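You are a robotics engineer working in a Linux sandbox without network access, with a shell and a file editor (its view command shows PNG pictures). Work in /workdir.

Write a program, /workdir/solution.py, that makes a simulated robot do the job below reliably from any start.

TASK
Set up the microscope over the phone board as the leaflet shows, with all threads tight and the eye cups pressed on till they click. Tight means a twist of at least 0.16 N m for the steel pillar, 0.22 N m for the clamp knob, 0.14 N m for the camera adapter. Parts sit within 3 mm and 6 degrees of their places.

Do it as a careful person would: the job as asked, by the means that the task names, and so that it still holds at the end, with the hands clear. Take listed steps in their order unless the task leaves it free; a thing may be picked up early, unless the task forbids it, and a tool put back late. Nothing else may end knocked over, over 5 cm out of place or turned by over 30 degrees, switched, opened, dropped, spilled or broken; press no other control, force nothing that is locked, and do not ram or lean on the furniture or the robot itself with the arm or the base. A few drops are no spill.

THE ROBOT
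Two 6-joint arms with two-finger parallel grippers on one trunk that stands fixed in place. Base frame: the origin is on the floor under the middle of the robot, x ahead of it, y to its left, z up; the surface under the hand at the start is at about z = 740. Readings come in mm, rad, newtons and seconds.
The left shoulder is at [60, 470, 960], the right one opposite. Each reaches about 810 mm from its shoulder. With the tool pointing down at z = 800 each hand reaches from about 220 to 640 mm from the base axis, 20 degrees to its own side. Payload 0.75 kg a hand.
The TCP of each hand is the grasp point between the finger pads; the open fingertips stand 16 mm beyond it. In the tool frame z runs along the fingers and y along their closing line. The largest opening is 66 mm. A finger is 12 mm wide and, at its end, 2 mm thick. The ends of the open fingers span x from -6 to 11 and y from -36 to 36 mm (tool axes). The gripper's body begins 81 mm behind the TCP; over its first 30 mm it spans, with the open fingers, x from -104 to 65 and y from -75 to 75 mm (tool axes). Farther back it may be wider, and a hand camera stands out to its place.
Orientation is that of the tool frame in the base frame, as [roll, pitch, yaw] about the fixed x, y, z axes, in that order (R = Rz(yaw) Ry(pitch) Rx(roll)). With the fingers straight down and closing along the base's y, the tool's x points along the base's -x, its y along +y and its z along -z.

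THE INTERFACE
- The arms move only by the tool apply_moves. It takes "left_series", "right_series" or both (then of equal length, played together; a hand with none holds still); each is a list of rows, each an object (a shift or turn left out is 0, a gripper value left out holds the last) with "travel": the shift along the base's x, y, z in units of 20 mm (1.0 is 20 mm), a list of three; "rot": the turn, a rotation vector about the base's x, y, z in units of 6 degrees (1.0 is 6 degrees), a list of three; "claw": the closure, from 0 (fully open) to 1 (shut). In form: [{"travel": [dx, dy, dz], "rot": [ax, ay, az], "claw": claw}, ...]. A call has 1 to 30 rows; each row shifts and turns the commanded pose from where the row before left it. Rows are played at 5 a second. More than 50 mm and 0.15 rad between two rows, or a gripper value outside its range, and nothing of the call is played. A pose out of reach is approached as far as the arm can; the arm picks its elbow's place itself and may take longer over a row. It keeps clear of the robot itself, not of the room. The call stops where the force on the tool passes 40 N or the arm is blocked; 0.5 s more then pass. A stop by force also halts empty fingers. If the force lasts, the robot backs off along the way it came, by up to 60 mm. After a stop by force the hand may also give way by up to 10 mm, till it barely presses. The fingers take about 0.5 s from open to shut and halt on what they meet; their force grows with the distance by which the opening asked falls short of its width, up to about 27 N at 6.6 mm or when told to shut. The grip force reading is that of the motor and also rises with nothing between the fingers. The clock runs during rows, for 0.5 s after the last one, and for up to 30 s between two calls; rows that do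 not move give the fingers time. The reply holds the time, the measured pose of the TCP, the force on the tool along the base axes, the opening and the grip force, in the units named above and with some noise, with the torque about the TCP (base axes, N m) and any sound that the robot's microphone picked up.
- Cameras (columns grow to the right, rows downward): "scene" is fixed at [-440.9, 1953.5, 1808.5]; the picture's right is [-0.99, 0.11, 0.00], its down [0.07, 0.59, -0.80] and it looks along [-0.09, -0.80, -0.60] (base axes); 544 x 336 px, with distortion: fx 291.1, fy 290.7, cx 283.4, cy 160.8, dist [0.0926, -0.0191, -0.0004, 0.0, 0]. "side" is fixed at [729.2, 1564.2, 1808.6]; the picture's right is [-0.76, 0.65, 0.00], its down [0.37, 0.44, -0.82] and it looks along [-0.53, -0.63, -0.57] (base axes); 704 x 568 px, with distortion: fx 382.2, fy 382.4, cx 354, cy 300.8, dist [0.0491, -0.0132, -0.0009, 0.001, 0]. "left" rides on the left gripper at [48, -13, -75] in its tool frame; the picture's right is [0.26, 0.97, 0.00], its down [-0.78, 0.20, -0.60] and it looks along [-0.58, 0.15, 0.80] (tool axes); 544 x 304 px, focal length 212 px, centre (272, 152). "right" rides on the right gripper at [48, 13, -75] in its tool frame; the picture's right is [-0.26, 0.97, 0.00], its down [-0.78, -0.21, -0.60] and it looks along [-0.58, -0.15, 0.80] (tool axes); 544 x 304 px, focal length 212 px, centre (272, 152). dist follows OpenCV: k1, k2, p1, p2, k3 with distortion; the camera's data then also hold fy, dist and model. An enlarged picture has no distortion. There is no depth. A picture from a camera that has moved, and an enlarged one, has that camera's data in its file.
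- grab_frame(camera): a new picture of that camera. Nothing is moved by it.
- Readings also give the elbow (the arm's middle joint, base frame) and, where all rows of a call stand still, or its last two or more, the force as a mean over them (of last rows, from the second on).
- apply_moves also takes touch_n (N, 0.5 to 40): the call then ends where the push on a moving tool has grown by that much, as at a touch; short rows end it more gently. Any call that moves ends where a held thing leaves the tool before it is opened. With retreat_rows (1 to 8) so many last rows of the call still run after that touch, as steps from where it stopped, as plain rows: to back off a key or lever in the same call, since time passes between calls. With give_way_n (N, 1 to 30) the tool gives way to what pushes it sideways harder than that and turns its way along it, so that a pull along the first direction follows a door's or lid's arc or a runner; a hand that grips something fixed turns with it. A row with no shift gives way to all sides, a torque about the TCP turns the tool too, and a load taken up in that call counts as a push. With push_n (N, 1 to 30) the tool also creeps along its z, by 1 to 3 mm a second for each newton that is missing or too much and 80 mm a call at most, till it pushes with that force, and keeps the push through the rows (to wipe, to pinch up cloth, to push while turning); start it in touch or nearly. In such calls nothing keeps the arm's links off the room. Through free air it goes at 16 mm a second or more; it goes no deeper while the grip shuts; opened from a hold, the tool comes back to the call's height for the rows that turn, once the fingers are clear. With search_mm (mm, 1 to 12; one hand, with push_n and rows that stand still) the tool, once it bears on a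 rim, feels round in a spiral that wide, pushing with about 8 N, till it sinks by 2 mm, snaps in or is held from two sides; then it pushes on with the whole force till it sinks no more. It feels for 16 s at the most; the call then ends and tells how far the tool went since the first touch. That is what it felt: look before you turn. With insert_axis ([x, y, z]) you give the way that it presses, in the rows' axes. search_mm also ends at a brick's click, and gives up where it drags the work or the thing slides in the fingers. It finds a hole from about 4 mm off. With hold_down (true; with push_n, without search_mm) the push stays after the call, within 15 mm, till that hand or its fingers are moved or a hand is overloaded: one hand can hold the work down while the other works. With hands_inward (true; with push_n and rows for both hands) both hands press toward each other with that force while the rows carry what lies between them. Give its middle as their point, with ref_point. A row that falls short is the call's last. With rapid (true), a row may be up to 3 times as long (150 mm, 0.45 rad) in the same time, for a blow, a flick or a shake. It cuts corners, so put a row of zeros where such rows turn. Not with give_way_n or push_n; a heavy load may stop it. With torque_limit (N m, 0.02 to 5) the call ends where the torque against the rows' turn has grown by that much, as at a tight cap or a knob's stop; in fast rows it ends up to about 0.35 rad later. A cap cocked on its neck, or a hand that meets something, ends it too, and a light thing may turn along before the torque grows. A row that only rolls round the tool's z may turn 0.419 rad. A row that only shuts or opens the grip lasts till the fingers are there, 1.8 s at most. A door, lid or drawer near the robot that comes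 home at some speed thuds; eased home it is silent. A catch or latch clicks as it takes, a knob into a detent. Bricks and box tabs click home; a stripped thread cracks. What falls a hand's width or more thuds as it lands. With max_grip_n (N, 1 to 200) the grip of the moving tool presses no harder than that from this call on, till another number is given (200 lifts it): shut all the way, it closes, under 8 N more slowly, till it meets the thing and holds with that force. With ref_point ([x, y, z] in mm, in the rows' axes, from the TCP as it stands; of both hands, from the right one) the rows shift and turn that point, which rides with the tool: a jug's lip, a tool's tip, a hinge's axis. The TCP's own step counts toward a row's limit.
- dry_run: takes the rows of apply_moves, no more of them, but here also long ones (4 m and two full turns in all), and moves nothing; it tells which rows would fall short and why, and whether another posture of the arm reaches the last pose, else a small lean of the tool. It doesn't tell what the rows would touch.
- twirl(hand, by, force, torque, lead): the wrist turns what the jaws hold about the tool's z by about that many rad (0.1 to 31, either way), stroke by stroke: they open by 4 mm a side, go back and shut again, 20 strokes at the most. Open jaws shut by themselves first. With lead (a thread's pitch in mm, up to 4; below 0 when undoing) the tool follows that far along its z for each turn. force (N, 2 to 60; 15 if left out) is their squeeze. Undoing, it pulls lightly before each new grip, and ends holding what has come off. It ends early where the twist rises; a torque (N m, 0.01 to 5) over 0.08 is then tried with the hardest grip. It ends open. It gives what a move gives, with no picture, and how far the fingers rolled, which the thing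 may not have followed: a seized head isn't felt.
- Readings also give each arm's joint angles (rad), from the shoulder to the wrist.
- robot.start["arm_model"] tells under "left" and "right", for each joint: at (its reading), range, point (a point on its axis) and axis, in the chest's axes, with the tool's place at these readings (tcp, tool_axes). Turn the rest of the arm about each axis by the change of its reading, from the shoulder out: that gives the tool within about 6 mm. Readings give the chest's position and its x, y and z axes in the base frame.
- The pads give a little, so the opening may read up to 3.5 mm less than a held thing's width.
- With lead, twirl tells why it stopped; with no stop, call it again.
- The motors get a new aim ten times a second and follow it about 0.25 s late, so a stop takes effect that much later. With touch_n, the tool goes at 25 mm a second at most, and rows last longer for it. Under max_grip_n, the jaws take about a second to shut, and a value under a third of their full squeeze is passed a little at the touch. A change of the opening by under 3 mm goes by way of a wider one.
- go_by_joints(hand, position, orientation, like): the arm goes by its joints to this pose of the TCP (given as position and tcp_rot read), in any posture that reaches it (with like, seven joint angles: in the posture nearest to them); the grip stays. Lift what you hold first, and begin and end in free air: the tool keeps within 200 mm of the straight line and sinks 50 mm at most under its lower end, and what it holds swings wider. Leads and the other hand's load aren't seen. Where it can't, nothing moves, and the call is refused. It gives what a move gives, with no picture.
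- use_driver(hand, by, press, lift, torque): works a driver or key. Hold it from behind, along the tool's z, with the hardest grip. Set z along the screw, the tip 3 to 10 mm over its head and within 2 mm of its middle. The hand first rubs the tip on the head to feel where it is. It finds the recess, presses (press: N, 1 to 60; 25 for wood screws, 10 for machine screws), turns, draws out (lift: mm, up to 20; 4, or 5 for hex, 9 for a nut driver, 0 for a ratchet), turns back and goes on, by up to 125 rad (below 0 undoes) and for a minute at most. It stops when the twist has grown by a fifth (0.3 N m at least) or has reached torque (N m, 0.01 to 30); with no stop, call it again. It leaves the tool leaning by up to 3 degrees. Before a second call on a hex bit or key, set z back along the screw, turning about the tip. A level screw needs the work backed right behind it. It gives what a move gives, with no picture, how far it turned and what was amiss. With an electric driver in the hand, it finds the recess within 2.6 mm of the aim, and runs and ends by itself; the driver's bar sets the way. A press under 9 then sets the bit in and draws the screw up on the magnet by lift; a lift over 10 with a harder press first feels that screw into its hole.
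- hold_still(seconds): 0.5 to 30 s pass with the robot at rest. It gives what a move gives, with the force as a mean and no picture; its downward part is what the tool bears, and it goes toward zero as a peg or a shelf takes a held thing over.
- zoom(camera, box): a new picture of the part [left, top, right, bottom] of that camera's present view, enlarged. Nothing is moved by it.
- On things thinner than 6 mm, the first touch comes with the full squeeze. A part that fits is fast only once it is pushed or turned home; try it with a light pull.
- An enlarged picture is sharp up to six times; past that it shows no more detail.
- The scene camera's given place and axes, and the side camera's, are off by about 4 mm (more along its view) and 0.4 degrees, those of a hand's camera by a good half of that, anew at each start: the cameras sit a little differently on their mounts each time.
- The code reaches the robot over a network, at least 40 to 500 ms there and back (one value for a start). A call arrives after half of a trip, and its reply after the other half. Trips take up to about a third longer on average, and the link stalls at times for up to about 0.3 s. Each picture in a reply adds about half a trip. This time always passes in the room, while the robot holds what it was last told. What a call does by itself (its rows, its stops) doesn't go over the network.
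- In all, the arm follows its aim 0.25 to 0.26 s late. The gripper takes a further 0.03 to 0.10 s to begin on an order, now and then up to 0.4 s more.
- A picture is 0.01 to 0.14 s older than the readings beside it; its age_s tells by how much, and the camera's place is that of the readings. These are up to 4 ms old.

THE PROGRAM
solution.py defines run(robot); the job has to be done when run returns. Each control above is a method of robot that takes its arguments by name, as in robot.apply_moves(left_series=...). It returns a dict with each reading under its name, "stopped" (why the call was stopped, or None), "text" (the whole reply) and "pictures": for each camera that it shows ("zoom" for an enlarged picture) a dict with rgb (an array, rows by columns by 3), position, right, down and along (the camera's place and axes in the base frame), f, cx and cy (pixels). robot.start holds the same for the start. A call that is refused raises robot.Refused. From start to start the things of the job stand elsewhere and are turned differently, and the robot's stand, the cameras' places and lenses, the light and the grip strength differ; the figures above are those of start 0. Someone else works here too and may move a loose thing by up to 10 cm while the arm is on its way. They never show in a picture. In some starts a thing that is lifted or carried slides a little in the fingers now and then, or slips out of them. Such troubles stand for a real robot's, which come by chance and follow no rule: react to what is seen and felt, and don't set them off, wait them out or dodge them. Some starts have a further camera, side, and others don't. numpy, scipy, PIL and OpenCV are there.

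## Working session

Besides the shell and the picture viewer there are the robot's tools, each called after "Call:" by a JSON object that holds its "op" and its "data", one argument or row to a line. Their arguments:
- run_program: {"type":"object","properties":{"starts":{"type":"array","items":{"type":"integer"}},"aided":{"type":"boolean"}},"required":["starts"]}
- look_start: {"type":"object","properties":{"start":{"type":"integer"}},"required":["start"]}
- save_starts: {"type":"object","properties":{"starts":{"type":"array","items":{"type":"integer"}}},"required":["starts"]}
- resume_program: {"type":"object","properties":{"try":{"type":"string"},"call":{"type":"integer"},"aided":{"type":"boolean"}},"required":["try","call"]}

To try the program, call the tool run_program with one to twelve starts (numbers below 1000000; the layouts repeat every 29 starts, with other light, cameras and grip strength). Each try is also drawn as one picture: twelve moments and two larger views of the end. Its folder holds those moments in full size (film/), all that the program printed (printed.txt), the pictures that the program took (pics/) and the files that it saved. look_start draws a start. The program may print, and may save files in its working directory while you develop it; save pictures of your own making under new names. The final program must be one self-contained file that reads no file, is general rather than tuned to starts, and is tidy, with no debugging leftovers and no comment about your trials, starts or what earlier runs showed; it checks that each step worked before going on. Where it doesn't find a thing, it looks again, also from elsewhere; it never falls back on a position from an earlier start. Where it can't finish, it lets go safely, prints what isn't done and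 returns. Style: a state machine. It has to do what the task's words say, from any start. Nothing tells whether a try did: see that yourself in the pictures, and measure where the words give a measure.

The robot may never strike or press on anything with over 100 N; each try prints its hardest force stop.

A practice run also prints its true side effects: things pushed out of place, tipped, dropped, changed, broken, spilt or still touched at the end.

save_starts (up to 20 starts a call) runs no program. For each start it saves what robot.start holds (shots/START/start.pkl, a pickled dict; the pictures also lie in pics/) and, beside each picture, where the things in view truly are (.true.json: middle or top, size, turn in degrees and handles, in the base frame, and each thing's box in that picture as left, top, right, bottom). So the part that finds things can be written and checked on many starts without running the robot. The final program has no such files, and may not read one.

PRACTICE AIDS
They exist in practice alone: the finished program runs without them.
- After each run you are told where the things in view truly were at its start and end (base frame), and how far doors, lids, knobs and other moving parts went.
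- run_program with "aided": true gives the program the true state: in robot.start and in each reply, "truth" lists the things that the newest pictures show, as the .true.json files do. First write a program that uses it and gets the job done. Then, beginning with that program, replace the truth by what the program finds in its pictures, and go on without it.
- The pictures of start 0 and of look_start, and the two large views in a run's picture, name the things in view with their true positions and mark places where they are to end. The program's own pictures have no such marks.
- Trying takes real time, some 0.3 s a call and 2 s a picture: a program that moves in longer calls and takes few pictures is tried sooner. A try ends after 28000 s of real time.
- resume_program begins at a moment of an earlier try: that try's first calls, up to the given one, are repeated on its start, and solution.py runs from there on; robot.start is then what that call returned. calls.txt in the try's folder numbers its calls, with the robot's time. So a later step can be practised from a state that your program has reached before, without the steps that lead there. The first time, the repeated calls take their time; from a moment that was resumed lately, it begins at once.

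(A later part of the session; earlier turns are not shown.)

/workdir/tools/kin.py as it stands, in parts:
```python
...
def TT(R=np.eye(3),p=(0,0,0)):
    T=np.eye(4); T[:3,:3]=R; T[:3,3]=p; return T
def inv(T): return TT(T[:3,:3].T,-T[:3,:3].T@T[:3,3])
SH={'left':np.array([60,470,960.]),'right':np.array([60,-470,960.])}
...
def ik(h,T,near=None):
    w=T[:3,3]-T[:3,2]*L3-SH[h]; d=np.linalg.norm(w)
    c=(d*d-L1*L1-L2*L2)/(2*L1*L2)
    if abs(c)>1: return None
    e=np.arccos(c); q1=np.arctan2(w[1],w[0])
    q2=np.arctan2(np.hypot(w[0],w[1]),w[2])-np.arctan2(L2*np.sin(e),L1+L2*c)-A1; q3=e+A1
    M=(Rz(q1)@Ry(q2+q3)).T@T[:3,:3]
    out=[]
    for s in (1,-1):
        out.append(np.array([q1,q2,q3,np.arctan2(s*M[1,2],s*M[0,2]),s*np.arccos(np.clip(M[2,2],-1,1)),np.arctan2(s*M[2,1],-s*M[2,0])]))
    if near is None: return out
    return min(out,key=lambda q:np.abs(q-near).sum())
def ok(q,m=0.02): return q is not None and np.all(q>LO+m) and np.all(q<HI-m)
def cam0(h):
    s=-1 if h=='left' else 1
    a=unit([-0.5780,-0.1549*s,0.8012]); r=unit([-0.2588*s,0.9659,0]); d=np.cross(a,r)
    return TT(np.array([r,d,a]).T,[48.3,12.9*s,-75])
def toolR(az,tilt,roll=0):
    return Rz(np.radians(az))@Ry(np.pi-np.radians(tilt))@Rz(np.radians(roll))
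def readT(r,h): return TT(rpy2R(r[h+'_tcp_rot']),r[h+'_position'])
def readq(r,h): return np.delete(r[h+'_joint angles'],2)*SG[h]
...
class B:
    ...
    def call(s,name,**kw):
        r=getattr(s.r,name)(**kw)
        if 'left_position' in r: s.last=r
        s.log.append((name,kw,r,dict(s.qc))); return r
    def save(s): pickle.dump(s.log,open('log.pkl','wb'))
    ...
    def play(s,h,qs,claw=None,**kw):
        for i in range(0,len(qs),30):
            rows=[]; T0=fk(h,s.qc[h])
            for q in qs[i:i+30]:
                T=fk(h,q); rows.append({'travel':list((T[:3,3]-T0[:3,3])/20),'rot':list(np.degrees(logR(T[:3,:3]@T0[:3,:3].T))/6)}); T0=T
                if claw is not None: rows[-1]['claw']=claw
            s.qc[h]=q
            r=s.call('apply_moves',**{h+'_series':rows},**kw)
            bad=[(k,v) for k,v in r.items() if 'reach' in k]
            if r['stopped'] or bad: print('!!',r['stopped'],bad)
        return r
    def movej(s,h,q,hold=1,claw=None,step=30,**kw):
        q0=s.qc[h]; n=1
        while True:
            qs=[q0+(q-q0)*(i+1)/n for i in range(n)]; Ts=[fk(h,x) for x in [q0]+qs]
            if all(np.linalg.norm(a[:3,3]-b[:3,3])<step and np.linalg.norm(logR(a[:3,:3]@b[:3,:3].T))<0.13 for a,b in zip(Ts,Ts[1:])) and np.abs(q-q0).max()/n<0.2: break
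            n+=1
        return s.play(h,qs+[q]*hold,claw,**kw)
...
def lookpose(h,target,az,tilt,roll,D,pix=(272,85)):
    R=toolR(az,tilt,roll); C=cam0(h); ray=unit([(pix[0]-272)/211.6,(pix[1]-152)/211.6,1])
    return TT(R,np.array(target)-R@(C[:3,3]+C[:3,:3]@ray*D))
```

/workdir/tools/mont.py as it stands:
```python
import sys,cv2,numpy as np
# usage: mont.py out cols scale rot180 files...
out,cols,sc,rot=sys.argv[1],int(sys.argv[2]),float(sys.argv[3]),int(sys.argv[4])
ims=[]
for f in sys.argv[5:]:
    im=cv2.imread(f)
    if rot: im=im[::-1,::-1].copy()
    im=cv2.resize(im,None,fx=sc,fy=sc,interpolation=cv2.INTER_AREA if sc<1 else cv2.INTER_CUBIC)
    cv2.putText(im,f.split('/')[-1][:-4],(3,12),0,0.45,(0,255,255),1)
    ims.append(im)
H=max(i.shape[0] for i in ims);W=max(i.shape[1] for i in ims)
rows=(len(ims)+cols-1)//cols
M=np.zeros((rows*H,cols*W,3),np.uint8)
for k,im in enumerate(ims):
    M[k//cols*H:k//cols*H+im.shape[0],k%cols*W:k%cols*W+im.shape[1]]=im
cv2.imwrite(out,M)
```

View /tmp/m.png

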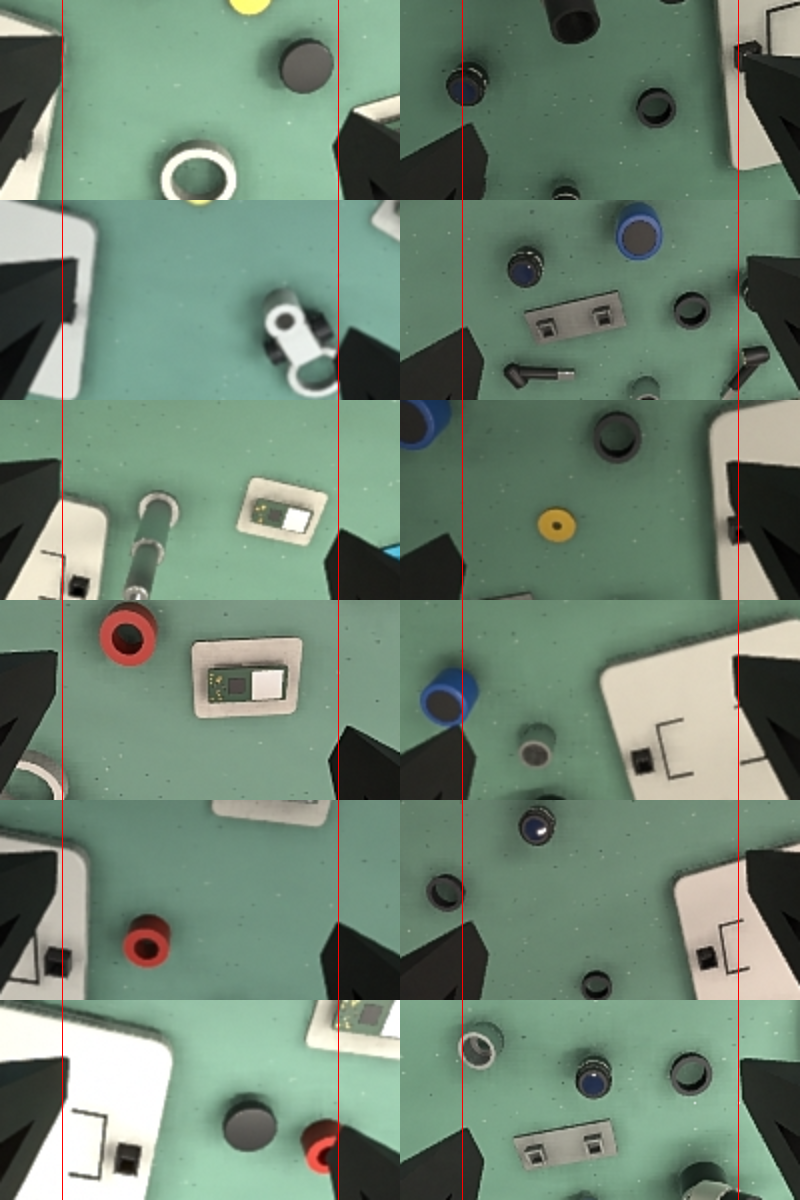

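```bash
cd /workdir; cat > /tmp/body.py <<'EOF'
import time
def zoombox(b,h,box,m=1.25):
    cx,cy=(box[0]+box[2])/2,(box[1]+box[3])/2; hh=max(25.4,(box[3]-box[1])/2*m,(box[2]-box[0])/2*m*304/544); w=hh*544/304
    cx=np.clip(cx,w,544-w); cy=np.clip(cy,hh,304-hh)
    return b.call('zoom',camera=h,box=[float(cx-w),float(cy-hh),float(cx+w),float(cy+hh)])
def run(robot):
    b=B(robot)
    th=robot.start['truth']; print(type(th), th if isinstance(th,dict) else th[:2], len(th))
    P={'stage mat':(319,42,745),'phone board':(395,301,754),'red collar':(662,104,752),'focus arm':(533,160,760),'brass washer':(339,136,742),'steel pillar':(677,208,826),'clamp knob':(372,195,751),
       'microscope head':(386,-227,804),'eyepiece':(463,-360,765),'blue camera':(492,-520,767),'spot lamp':(281,-260,748),'eye cup':(573,-416,748),'camera adapter':(352,-351,757),'microscope base':(518,-65,757)}
    b.movej('right',ik('right',TT(toolR(0,0),[300,-500,1080]),b.qc['right']))
    for n,p in P.items():
        h='left' if p[1]>0 else 'right'
        if n=='microscope head': b.movej('left',ik('left',TT(toolR(0,0),[300,500,1080]),b.qc['left']))
        az0=np.degrees(np.arctan2(p[1]-SH[h][1],p[0]-60))
        for daz,tilt,D in ((0,0,300),(-30,30,300),(30,30,300)):
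            if n in('microscope head','steel pillar','microscope base'): D=340
            for tl in (tilt,tilt+10,tilt+20):
                q=ik(h,lookpose(h,p,az0+daz,tl,0,D),b.qc[h])
                if ok(q): break
            else: print('no',n); continue
            b.movej(h,q,hold=2)
            r=b.call('grab_frame',camera=h)
            t=[t for t in r['truth'] if t['name']==n and np.linalg.norm(np.array(t['centre'])-p)<10]
            if t and 'box' in t[0]: zoombox(b,h,t[0]['box'])
            else: print('not seen',n,t)
    b.save()
EOF
cat tools/kin.py /tmp/body.py > solution.py
```

```text
(no output)
```

Call:
{"op": "run_program", "data": {
  "starts": [0],
  "aided": true
}}

```text
start 0: the program ran to its end; ended at 123 s after 85 calls; force stops 0; side effects: none; picture: runs/007_start0/film.png
truly, at the start (base frame, mm): stage mat middle [319.0, 42.0, 745.0], turned -136.0 degrees; phone board middle [395.0, 301.0, 754.0], turned -53.0 degrees; red collar middle [662.0, 104.0, 752.0], turned -96.0 degrees; focus arm middle [533.0, 160.0, 760.0], turned -79.0 degrees; brass washer middle [339.0, 136.0, 742.0], turned 10.0 degrees; microscope head middle [386.0, -227.0, 804.0], turned 97.0 degrees; eyepiece middle [463.0, -360.0, 765.0], turned -115.0 degrees; eyepiece middle [605.0, -320.0, 765.0], turned -155.0 degrees; blue camera middle [492.0, -520.0, 767.0], turned -161.0 degrees; spot lamp middle [694.0, -357.0, 753.0], turned 54.0 degrees; spot lamp middle [281.0, -260.0, 748.0], turned -39.0 degrees; steel pillar middle [677.0, 208.0, 826.0], turned -98.0 degrees; clamp knob middle [372.0, 195.0, 751.0], turned 15.0 degrees; eye cup middle [573.0, -416.0, 748.0], turned -81.0 degrees; eye cup middle [537.0, -212.0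, 748.0], turned -26.0 degrees; camera adapter middle [352.0, -351.0, 757.0], turned 141.0 degrees
truly, at the end (base frame, mm): stage mat middle [319.0, 42.0, 745.0], turned -136.0 degrees; phone board middle [395.0, 301.0, 754.0], turned -53.0 degrees; red collar middle [662.0, 104.0, 752.0], turned -96.0 degrees; focus arm middle [533.0, 160.0, 760.0], turned -79.0 degrees; brass washer middle [339.0, 136.0, 742.0], turned 10.0 degrees; microscope head middle [386.0, -227.0, 804.0], turned 97.0 degrees; eyepiece middle [463.0, -360.0, 765.0], turned -115.0 degrees; eyepiece middle [605.0, -320.0, 765.0], turned -155.0 degrees; blue camera middle [492.0, -520.0, 767.0], turned -161.0 degrees; spot lamp middle [694.0, -357.0, 753.0], turned 54.0 degrees; spot lamp middle [281.0, -260.0, 748.0], turned -39.0 degrees; steel pillar middle [677.0, 208.0, 826.0], turned -98.0 degrees; clamp knob middle [372.0, 195.0, 751.0], turned 15.0 degrees; eye cup middle [573.0, -416.0, 748.0], turned -81.0 degrees; eye cup middle [537.0, -212.0, 748.0], turned -26.0 degrees; camera adapter middle [352.0, -351.0, 757.0], turned 141.0 degrees
e arm can', 'row 8 (row 8: joint 4 at its end (1 is at the shoulder); short by 17.0 mm and 0.07 rad)')]
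not seen eye cup [{'name': 'eye cup', 'centre': [573.0, -416.0, 748.0], 'size': [36.0, 34.0, 16.0], 'yaw': -81.0, 'tilt': 0, 'foot_top_z': [740.0, 756.0]}]
!! None [('right hand out of reach, approached as far as the arm can', 'row 5 (row 5: joint 2 at its end (1 is at the shoulder); short by 11.0 mm and 0.087 rad)')]
not seen eye cup [{'name': 'eye cup', 'centre': [573.0, -416.0, 748.0], 'size': [36.0, 34.0, 16.0], 'yaw': -81.0, 'tilt': 0, 'foot_top_z': [740.0, 756.0]}]
!! None [('right hand out of reach, approached as far as the arm can', 'row 1 (row 1: joint 2 at its end (1 is at the shoulder); short by 25.0 mm and 0.087 rad)')]
not seen eye cup [{'name': 'eye cup', 'centre': [573.0, -416.0, 748.0], 'size': [36.0, 34.0, 16.0], 'yaw': -81.0, 'tilt': 0, 'foot_top_z': [740.0, 756.0]}]
!! None [('right hand out of reach, approached as far as the arm can', 'row 1 (row 1: joint 2 at its end (1 is at the shoulder); short by 23.0 mm and 0.087 rad)')]
not seen camera adapter []
!! None [('right hand out of reach, approached as far as the arm can', 'row 3 (row 3: joint 2 at its end (1 is at the shoulder); short by 13.0 mm and 0.105 rad)')]
not seen camera adapter []
!! None [('right hand out of reach, approached as far as the arm can', 'row 1 (row 1: joint 2 at its end (1 is at the shoulder); short by 29.0 mm and 0.105 rad)')]
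not seen camera adapter []
!! None [('right hand out of reach, approached as far as the arm can', 'row 1 (row 1: joint 2 at its end (1 is at the shoulder); short by 30.0 mm and 0.087 rad)')]
!! None [('right hand out of reach, approached as far as the arm can', 'row 1 (row 1: joint 2 at its end (1 is at the shoulder); short by 8.0 mm and 0.017 rad)')]
not seen microscope base [{'name': 'microscope base', 'centre': [518.0, -65.0, 757.0], 'size': [170.0, 215.0, 34.0], 'yaw': -90.0, 'tilt': 0, 'foot_top_z': [740.0, 774.0]}]
!! None [('right hand out of reach, approached as far as the arm can', 'row 1 (row 1: joint 2 at its end (1 is at the shoulder); short by 10.0 mm and 0.105 rad)')]
not seen microscope base [{'name': 'microscope base', 'centre': [518.0, -65.0, 757.0], 'size': [170.0, 215.0, 34.0], 'yaw': -90.0, 'tilt': 0, 'foot_top_z': [740.0, 774.0]}]
!! None [('right hand out of reach, approached as far as the arm can', 'row 8 (row 8: joint 4 at its end (1 is at the shoulder); short by 9.0 mm and 0.07 rad)')]
not seen microscope base []
```

```bash
cd /workdir; ls runs; ls runs/007*/ ; ls runs/007*/pics/*zoom.png | wc -l
```

```text
002_start1
003_start0
004_start0
005_start0
006_start0
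007_start0
calls.txt
film
film.png
log.pkl
pics
printed.txt
solution.py
0ls: cannot access 'runs/007*/pics/*zoom.png': No such file or directory
```

```bash
cd /workdir; head -c 3500 runs/007*/printed.txt; python3 -c "
import pickle,sys
sys.path.insert(0,'tools')
from kin import *
L=pickle.load(open('runs/007_start0/log.pkl','rb'))
for n,kw,r,qc in L[:14]:
    print(n,list(kw)[:1],r.get('time_s'))
    if n!='grab_frame':
        for h in SH: print('   ',h,qc[h].round(3),readq(r,h))
"
```

```text
<class 'list'> [{'name': 'stage mat', 'centre': [319.0, 42.0, 745.0], 'size': [88.0, 56.0, 9.0], 'yaw': -136.0, 'tilt': 0, 'foot_top_z': [740.0, 749.0]}, {'name': 'phone board', 'centre': [395.0, 301.0, 754.0], 'size': [58.0, 26.0, 5.0], 'yaw': -53.0, 'tilt': 0, 'foot_top_z': [752.0, 757.0]}] 16
not seen stage mat [{'name': 'stage mat', 'centre': [319.0, 42.0, 745.0], 'size': [88.0, 56.0, 9.0], 'yaw': -136.0, 'tilt': 0, 'foot_top_z': [740.0, 749.0]}]
not seen stage mat [{'name': 'stage mat', 'centre': [319.0, 42.0, 745.0], 'size': [88.0, 56.0, 9.0], 'yaw': -136.0, 'tilt': 0, 'foot_top_z': [740.0, 749.0]}]
!! None [('left hand out of reach, approached as far as the arm can', "row 8 (row 8: the arm can't take that pose from this posture; short by 3.0 mm and 0.035 rad)")]
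not seen stage mat [{'name': 'stage mat', 'centre': [319.0, 42.0, 745.0], 'size': [88.0, 56.0, 9.0], 'yaw': -136.0, 'tilt': 0, 'foot_top_z': [740.0, 749.0]}]
no phone board
not seen phone board [{'name': 'phone board', 'centre': [395.0, 301.0, 754.0], 'size': [58.0, 26.0, 5.0], 'yaw': -53.0, 'tilt': 0, 'foot_top_z': [752.0, 757.0]}]
!! None [('left hand out of reach, approached as far as the arm can', 'row 15 (row 15: joint 4, 6 at its end (1 is at the shoulder); short by 26.0 mm and 0.105 rad)')]
not seen phone board [{'name': 'phone board', 'centre': [395.0, 301.0, 754.0], 'size': [58.0, 26.0, 5.0], 'yaw': -53.0, 'tilt': 0, 'foot_top_z': [752.0, 757.0]}]
no red collar
!! None [('left hand out of reach, approached as far as the arm can', 'row 18 (row 18: joint 2 at its end (1 is at the shoulder); short by 9.0 mm and 0.052 rad)')]
not seen red collar [{'name': 'red collar', 'centre': [662.0, 104.0, 752.0], 'size': [36.0, 34.0, 25.0], 'yaw': -96.0, 'tilt': 0, 'foot_top_z': [740.0, 765.0]}]
!! None [('left hand out of reach, approached as far as the arm can', "row 6 (row 6: the arm can't take that pose from this posture; short by 3.0 mm and 0.035 rad)")]
not seen red collar [{'name': 'red collar', 'centre': [662.0, 104.0, 752.0], 'size': [36.0, 34.0, 25.0], 'yaw': -96.0, 'tilt': 0, 'foot_top_z': [740.0, 765.0]}]
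!! None [('left hand out of reach, approached as far as the arm can', "row 1 (row 1: the arm can't take that pose from this posture; short by 12.0 mm and 0.07 rad)")]
not seen focus arm [{'name': 'focus arm', 'centre': [533.0, 160.0, 760.0], 'size': [70.0, 140.0, 40.0], 'yaw': -79.0, 'tilt': 0, 'foot_top_z': [740.0, 780.0]}]
not seen focus arm [{'name': 'focus arm', 'centre': [533.0, 160.0, 760.0], 'size': [70.0, 140.0, 40.0], 'yaw': -79.0, 'tilt': 0, 'foot_top_z': [740.0, 780.0]}]
!! None [('left hand out of reach, approached as far as the arm can', 'row 6 (row 6: joint 6 at its end (1 is at the shoulder); short by 8.0 mm and 0.07 rad)')]
not seen focus arm [{'name': 'focus arm', 'centre': [533.0, 160.0, 760.0], 'size': [70.0, 140.0, 40.0], 'yaw': -79.0, 'tilt': 0, 'foot_top_z': [740.0, 780.0]}]
not seen brass washer [{'name': 'brass washer', 'centre': [339.0, 136.0, 742.0], 'size': [32.0, 30.0, 5.0], 'yaw': 10.0, 'tilt': 0, 'foot_top_z': [740.0, 745.0]}]
not seen brass washer [{'name': 'brass washer', 'centre': [339.0, 136.0, 742.0], 'size': [32.0, 30.0, 5.0], 'yaw': 10.0, 'tilt': 0, 'foot_top_z': [740.0, 745.0]}]
!! None [('left hand out of reach, approached as far as the arm can', 'row 15 (row 15: joint 6 at its end (1 is at the shoulder); short by 11.0 mm and 0.035 rad)')]
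not seen brass washer [{'name': 'brass washer', 'centre': [339.0, 136.0, 742.0], 'size': start [] 0.0
    left [-9.350e-01  4.310e-01  1.189e+00 -1.000e-03  1.545e+00 -9.310e-01] [-0.935  0.431  1.189 -0.002  1.546 -0.93 ]
    right [ 5.760e-01  2.080e-01  1.405e+00 -1.000e-03  1.550e+00  5.710e-01] [0.576 0.208 1.405 0.    1.55  0.571]
apply_moves ['right_series'] 3.2
    left [-9.350e-01  4.310e-01  1.189e+00 -1.000e-03  1.545e+00 -9.310e-01] [-0.935  0.431  1.189 -0.002  1.545 -0.93 ]
    right [-0.124 -0.385  1.891  0.     1.635 -0.124] [-0.122 -0.375  1.871  0.012  1.648 -0.124]
apply_moves ['left_series'] 5.8
    left [-1.054  0.359  1.437  0.     1.346 -0.028] [-1.042  0.374  1.429 -0.021  1.36  -0.019]
    right [-0.124 -0.385  1.891  0.     1.635 -0.124] [-0.124 -0.377  1.873  0.012  1.648 -0.124]
grab_frame ['camera'] None
apply_moves ['left_series'] 8.9
    left [-0.65   0.022  2.208 -0.67   0.682  1.38 ] [-0.646  0.033  2.183 -0.66   0.738  1.367]
    right [-0.124 -0.385  1.891  0.     1.635 -0.124] [-0.124 -0.377  1.874  0.012  1.648 -0.126]
grab_frame ['camera'] None
apply_moves ['left_series'] 11.3
    left [-1.451  0.079  2.133 -2.478 -0.72   1.732] [-1.033  0.04   2.176 -1.318  0.016  1.311]
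    right [-0.124 -0.385  1.891  0.     1.635 -0.124] [-0.124 -0.377  1.876  0.012  1.648 -0.126]
grab_frame ['camera'] None
apply_moves ['left_series'] 18.0
    left [ 0.15  -0.357  2.563 -0.67   0.821  1.579] [ 0.18   0.171  1.979 -0.951  1.354  2.087]
    right [-0.124 -0.385  1.891  0.     1.635 -0.124] [-0.124 -0.379  1.878  0.012  1.648 -0.126]
grab_frame ['camera'] None
apply_moves ['left_series'] 21.8
    left [-1.133 -0.273  2.491 -2.465 -0.835  1.51 ] [-0.564 -0.14   2.402 -3.04   0.204  3.04 ]
    right [-0.124 -0.385  1.891  0.     1.635 -0.124] [-0.124 -0.379  1.878  0.012  1.648 -0.126]
grab_frame ['camera'] None
apply_moves ['left_series'] 26.2
    left [-0.321  0.582  1.314 -0.451  0.897  0.971] [-0.382  1.169  0.279 -1.518  0.97   1.592]
    right [-0.124 -0.385  1.891  0.     1.635 -0.124] [-0.126 -0.38   1.878  0.012  1.648 -0.126]
grab_frame ['camera'] None
```

```bash
cd /workdir; python3 - <<'EOF'
s=open('tools/kin.py').read()
s=s.replace("    return min(out,key=lambda q:np.abs(q-near).sum())","    return out[0] if near[4]>0 else out[1]")
s=s.replace("np.all(q<HI-m)","np.all(q<HI-m) and abs(q[4])>0.25")
s=s.replace("print('!!',r['stopped'],bad)","print('!!',r['stopped'],bad); raise SystemError")
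open('tools/kin.py','w').write(s)
EOF
cat > /tmp/body.py <<'EOF'
def zoomat(b,h,p,k):
    C=readT(b.last,h)@cam0(h); x=inv(C)@np.r_[p,1]; cx,cy=272+211.6*x[0]/x[2],152+211.6*x[1]/x[2]
    w,hh=272/k,152/k
    cx=np.clip(cx,w,544-w); cy=np.clip(cy,hh,304-hh)
    return b.call('zoom',camera=h,box=[float(cx-w),float(cy-hh),float(cx+w),float(cy+hh)])
def run(robot):
  b=B(robot)
  try:
    b.movej('right',ik('right',TT(toolR(0,0),[300,-500,1080]),b.qc['right']))
    th=[t for t in robot.start['truth'] if t['name']!='microscope base']
    th=sorted(th,key=lambda t:-t['centre'][1])+[{'name':'base','centre':[505,-65,757]}]
    parked=False
    for t in th:
        n,p=t['name'],t['centre']
        h='left' if p[1]>0 else 'right'
        if h=='right' and not parked: b.movej('left',ik('left',TT(toolR(0,0),[300,500,1080]),b.qc['left'])); parked=True
        az0=np.degrees(np.arctan2(p[1]-SH[h][1],p[0]-60))
        for daz,tilt,D in ((0,-10,280),(-35,30,280),(35,30,280)):
            k=4.5
            if n in('microscope head','steel pillar','base'): D=330; k=2.2
            if n in('focus arm','stage mat'): k=2.6
            if n in('spot lamp',): k=3.5
            for tl in (tilt,tilt+10,tilt+20,tilt+30,tilt+40):
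                q=ik(h,lookpose(h,p,az0+daz,tl,0,D),b.qc[h])
                if ok(q): break
            else: print('no',n); continue
            b.movej(h,q,hold=2)
            zoomat(b,h,p,k)
  finally: b.save()
EOF
cat tools/kin.py /tmp/body.py > solution.py
```

```text
(no output)
```

Call:
{"op": "run_program", "data": {
  "starts": [0],
  "aided": true
}}

```text
start 0: the program crashed; ended at 185 s after 99 calls; force stops 1, the hardest at 40 N; side effects: none; picture: runs/008_start0/film.png
truly, at the start (base frame, mm): stage mat middle [319.0, 42.0, 745.0], turned -136.0 degrees; phone board middle [395.0, 301.0, 754.0], turned -53.0 degrees; red collar middle [662.0, 104.0, 752.0], turned -96.0 degrees; focus arm middle [533.0, 160.0, 760.0], turned -79.0 degrees; brass washer middle [339.0, 136.0, 742.0], turned 10.0 degrees; microscope head middle [386.0, -227.0, 804.0], turned 97.0 degrees; eyepiece middle [463.0, -360.0, 765.0], turned -115.0 degrees; eyepiece middle [605.0, -320.0, 765.0], turned -155.0 degrees; blue camera middle [492.0, -520.0, 767.0], turned -161.0 degrees; spot lamp middle [694.0, -357.0, 753.0], turned 54.0 degrees; spot lamp middle [281.0, -260.0, 748.0], turned -39.0 degrees; steel pillar middle [677.0, 208.0, 826.0], turned -98.0 degrees; clamp knob middle [372.0, 195.0, 751.0], turned 15.0 degrees; eye cup middle [573.0, -416.0, 748.0], turned -81.0 degrees; eye cup middle [537.0, -212.0, 748.0], turned -26.0 degrees; camera adapter middle [352.0, -351.0, 757.0], turned 141.0 degrees
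truly, at the end (base frame, mm): stage mat middle [319.0, 42.0, 745.0], turned -136.0 degrees; phone board middle [395.0, 301.0, 754.0], turned -53.0 degrees; red collar middle [662.0, 104.0, 752.0], turned -96.0 degrees; focus arm middle [533.0, 160.0, 760.0], turned -79.0 degrees; brass washer middle [339.0, 136.0, 742.0], turned 10.0 degrees; microscope head middle [449.0, -252.0, 768.0], turned 61.0 degrees; eyepiece middle [463.0, -360.0, 765.0], turned -115.0 degrees; eyepiece middle [605.0, -320.0, 765.0], turned -155.0 degrees; blue camera middle [492.0, -520.0, 767.0], turned -161.0 degrees; spot lamp middle [694.0, -357.0, 753.0], turned 54.0 degrees; spot lamp middle [281.0, -260.0, 748.0], turned -39.0 degrees; steel pillar middle [677.0, 208.0, 826.0], turned -98.0 degrees; clamp knob middle [372.0, 195.0, 751.0], turned 15.0 degrees; eye cup middle [573.0, -416.0, 748.0], turned -81.0 degrees; eye cup middle [537.0, -212.0, 748.0], turned -26.0 degrees; camera adapter middle [352.0, -351.0, 757.0], turned 141.0 degrees
!! stopped in row 3 (right hand): the force on the tool passed its limit at 40 N (the readings are from after the stop); the commanded pose is now the measured one []
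Traceback (most recent call last):
  File "solution.py", line 107, in run
    b.movej(h,q,hold=2)
    ~~~~~~~^^^^^^^^^^^^
  File "solution.py", line 70, in movej
    return s.play(h,qs+[q]*hold,claw,**kw)
           ~~~~~~^^^^^^^^^^^^^^^^^^^^^^^^^
  File "solution.py", line 62, in play
    if r['stopped'] or bad: print('!!',r['stopped'],bad); raise SystemError
                                                          ^^^^^^^^^^^^^^^^^
SystemError
```

```bash
cd /workdir; ls runs/008*/pics/*zoom.png | wc -l; python3 tools/mont.py /tmp/m.png 3 1 1 $(ls runs/008*/pics/*zoom.png | head -15)
```

```text
48
```

View /tmp/m.png

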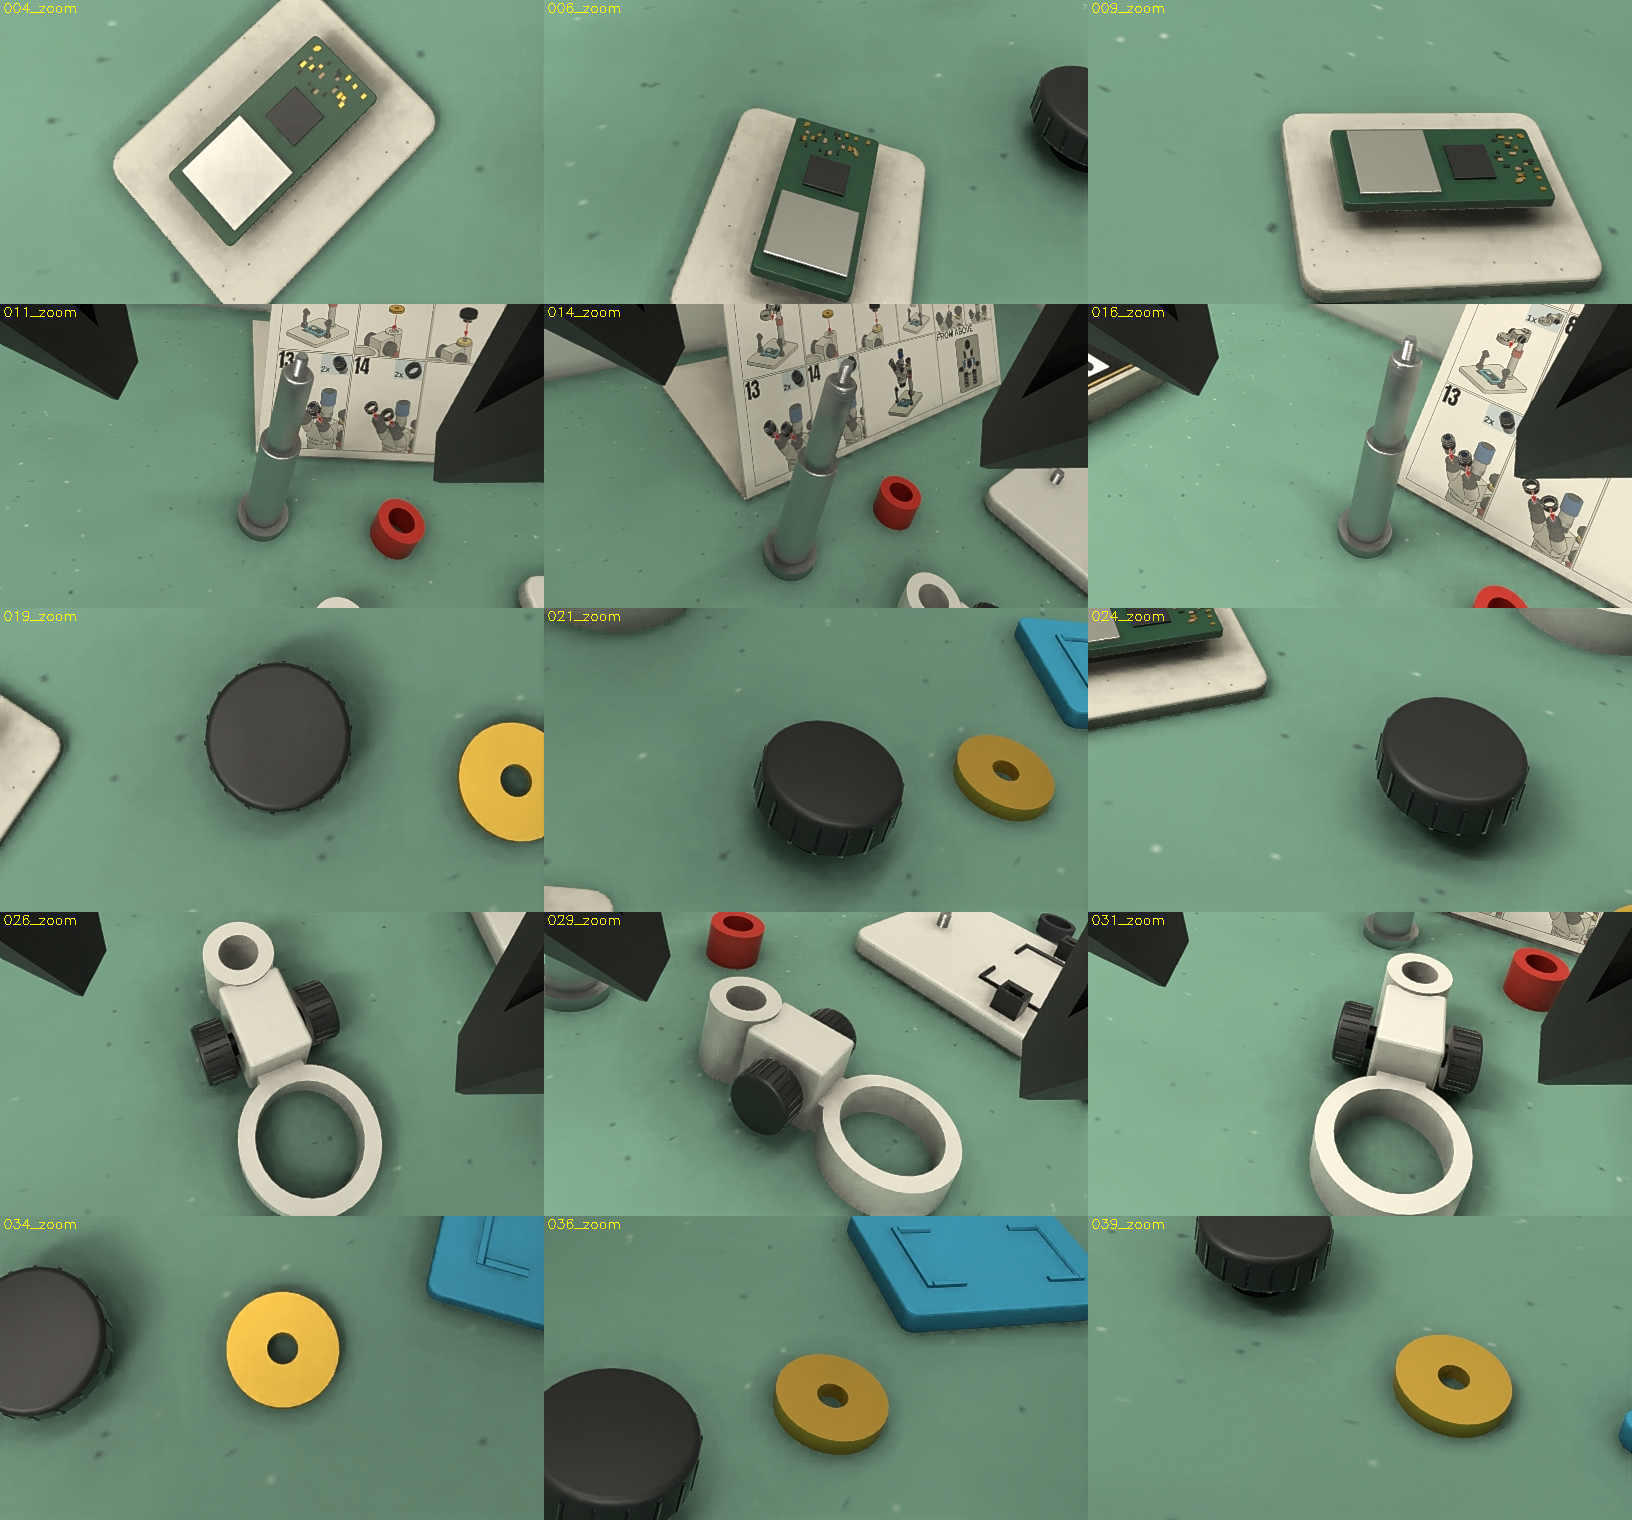

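```bash
cd /workdir; python3 tools/mont.py /tmp/m.png 3 1 1 $(ls runs/008*/pics/*zoom.png | sed -n '16,33p');  python3 tools/mont.py /tmp/m2.png 3 1 1 $(ls runs/008*/pics/*zoom.png | sed -n '34,48p'); tail -5 runs/008*/calls.txt
```

```text
95 179.0 s apply_moves
96 179.2 s zoom
97 183.5 s apply_moves
98 183.6 s zoom
99 184.8 s apply_moves
```

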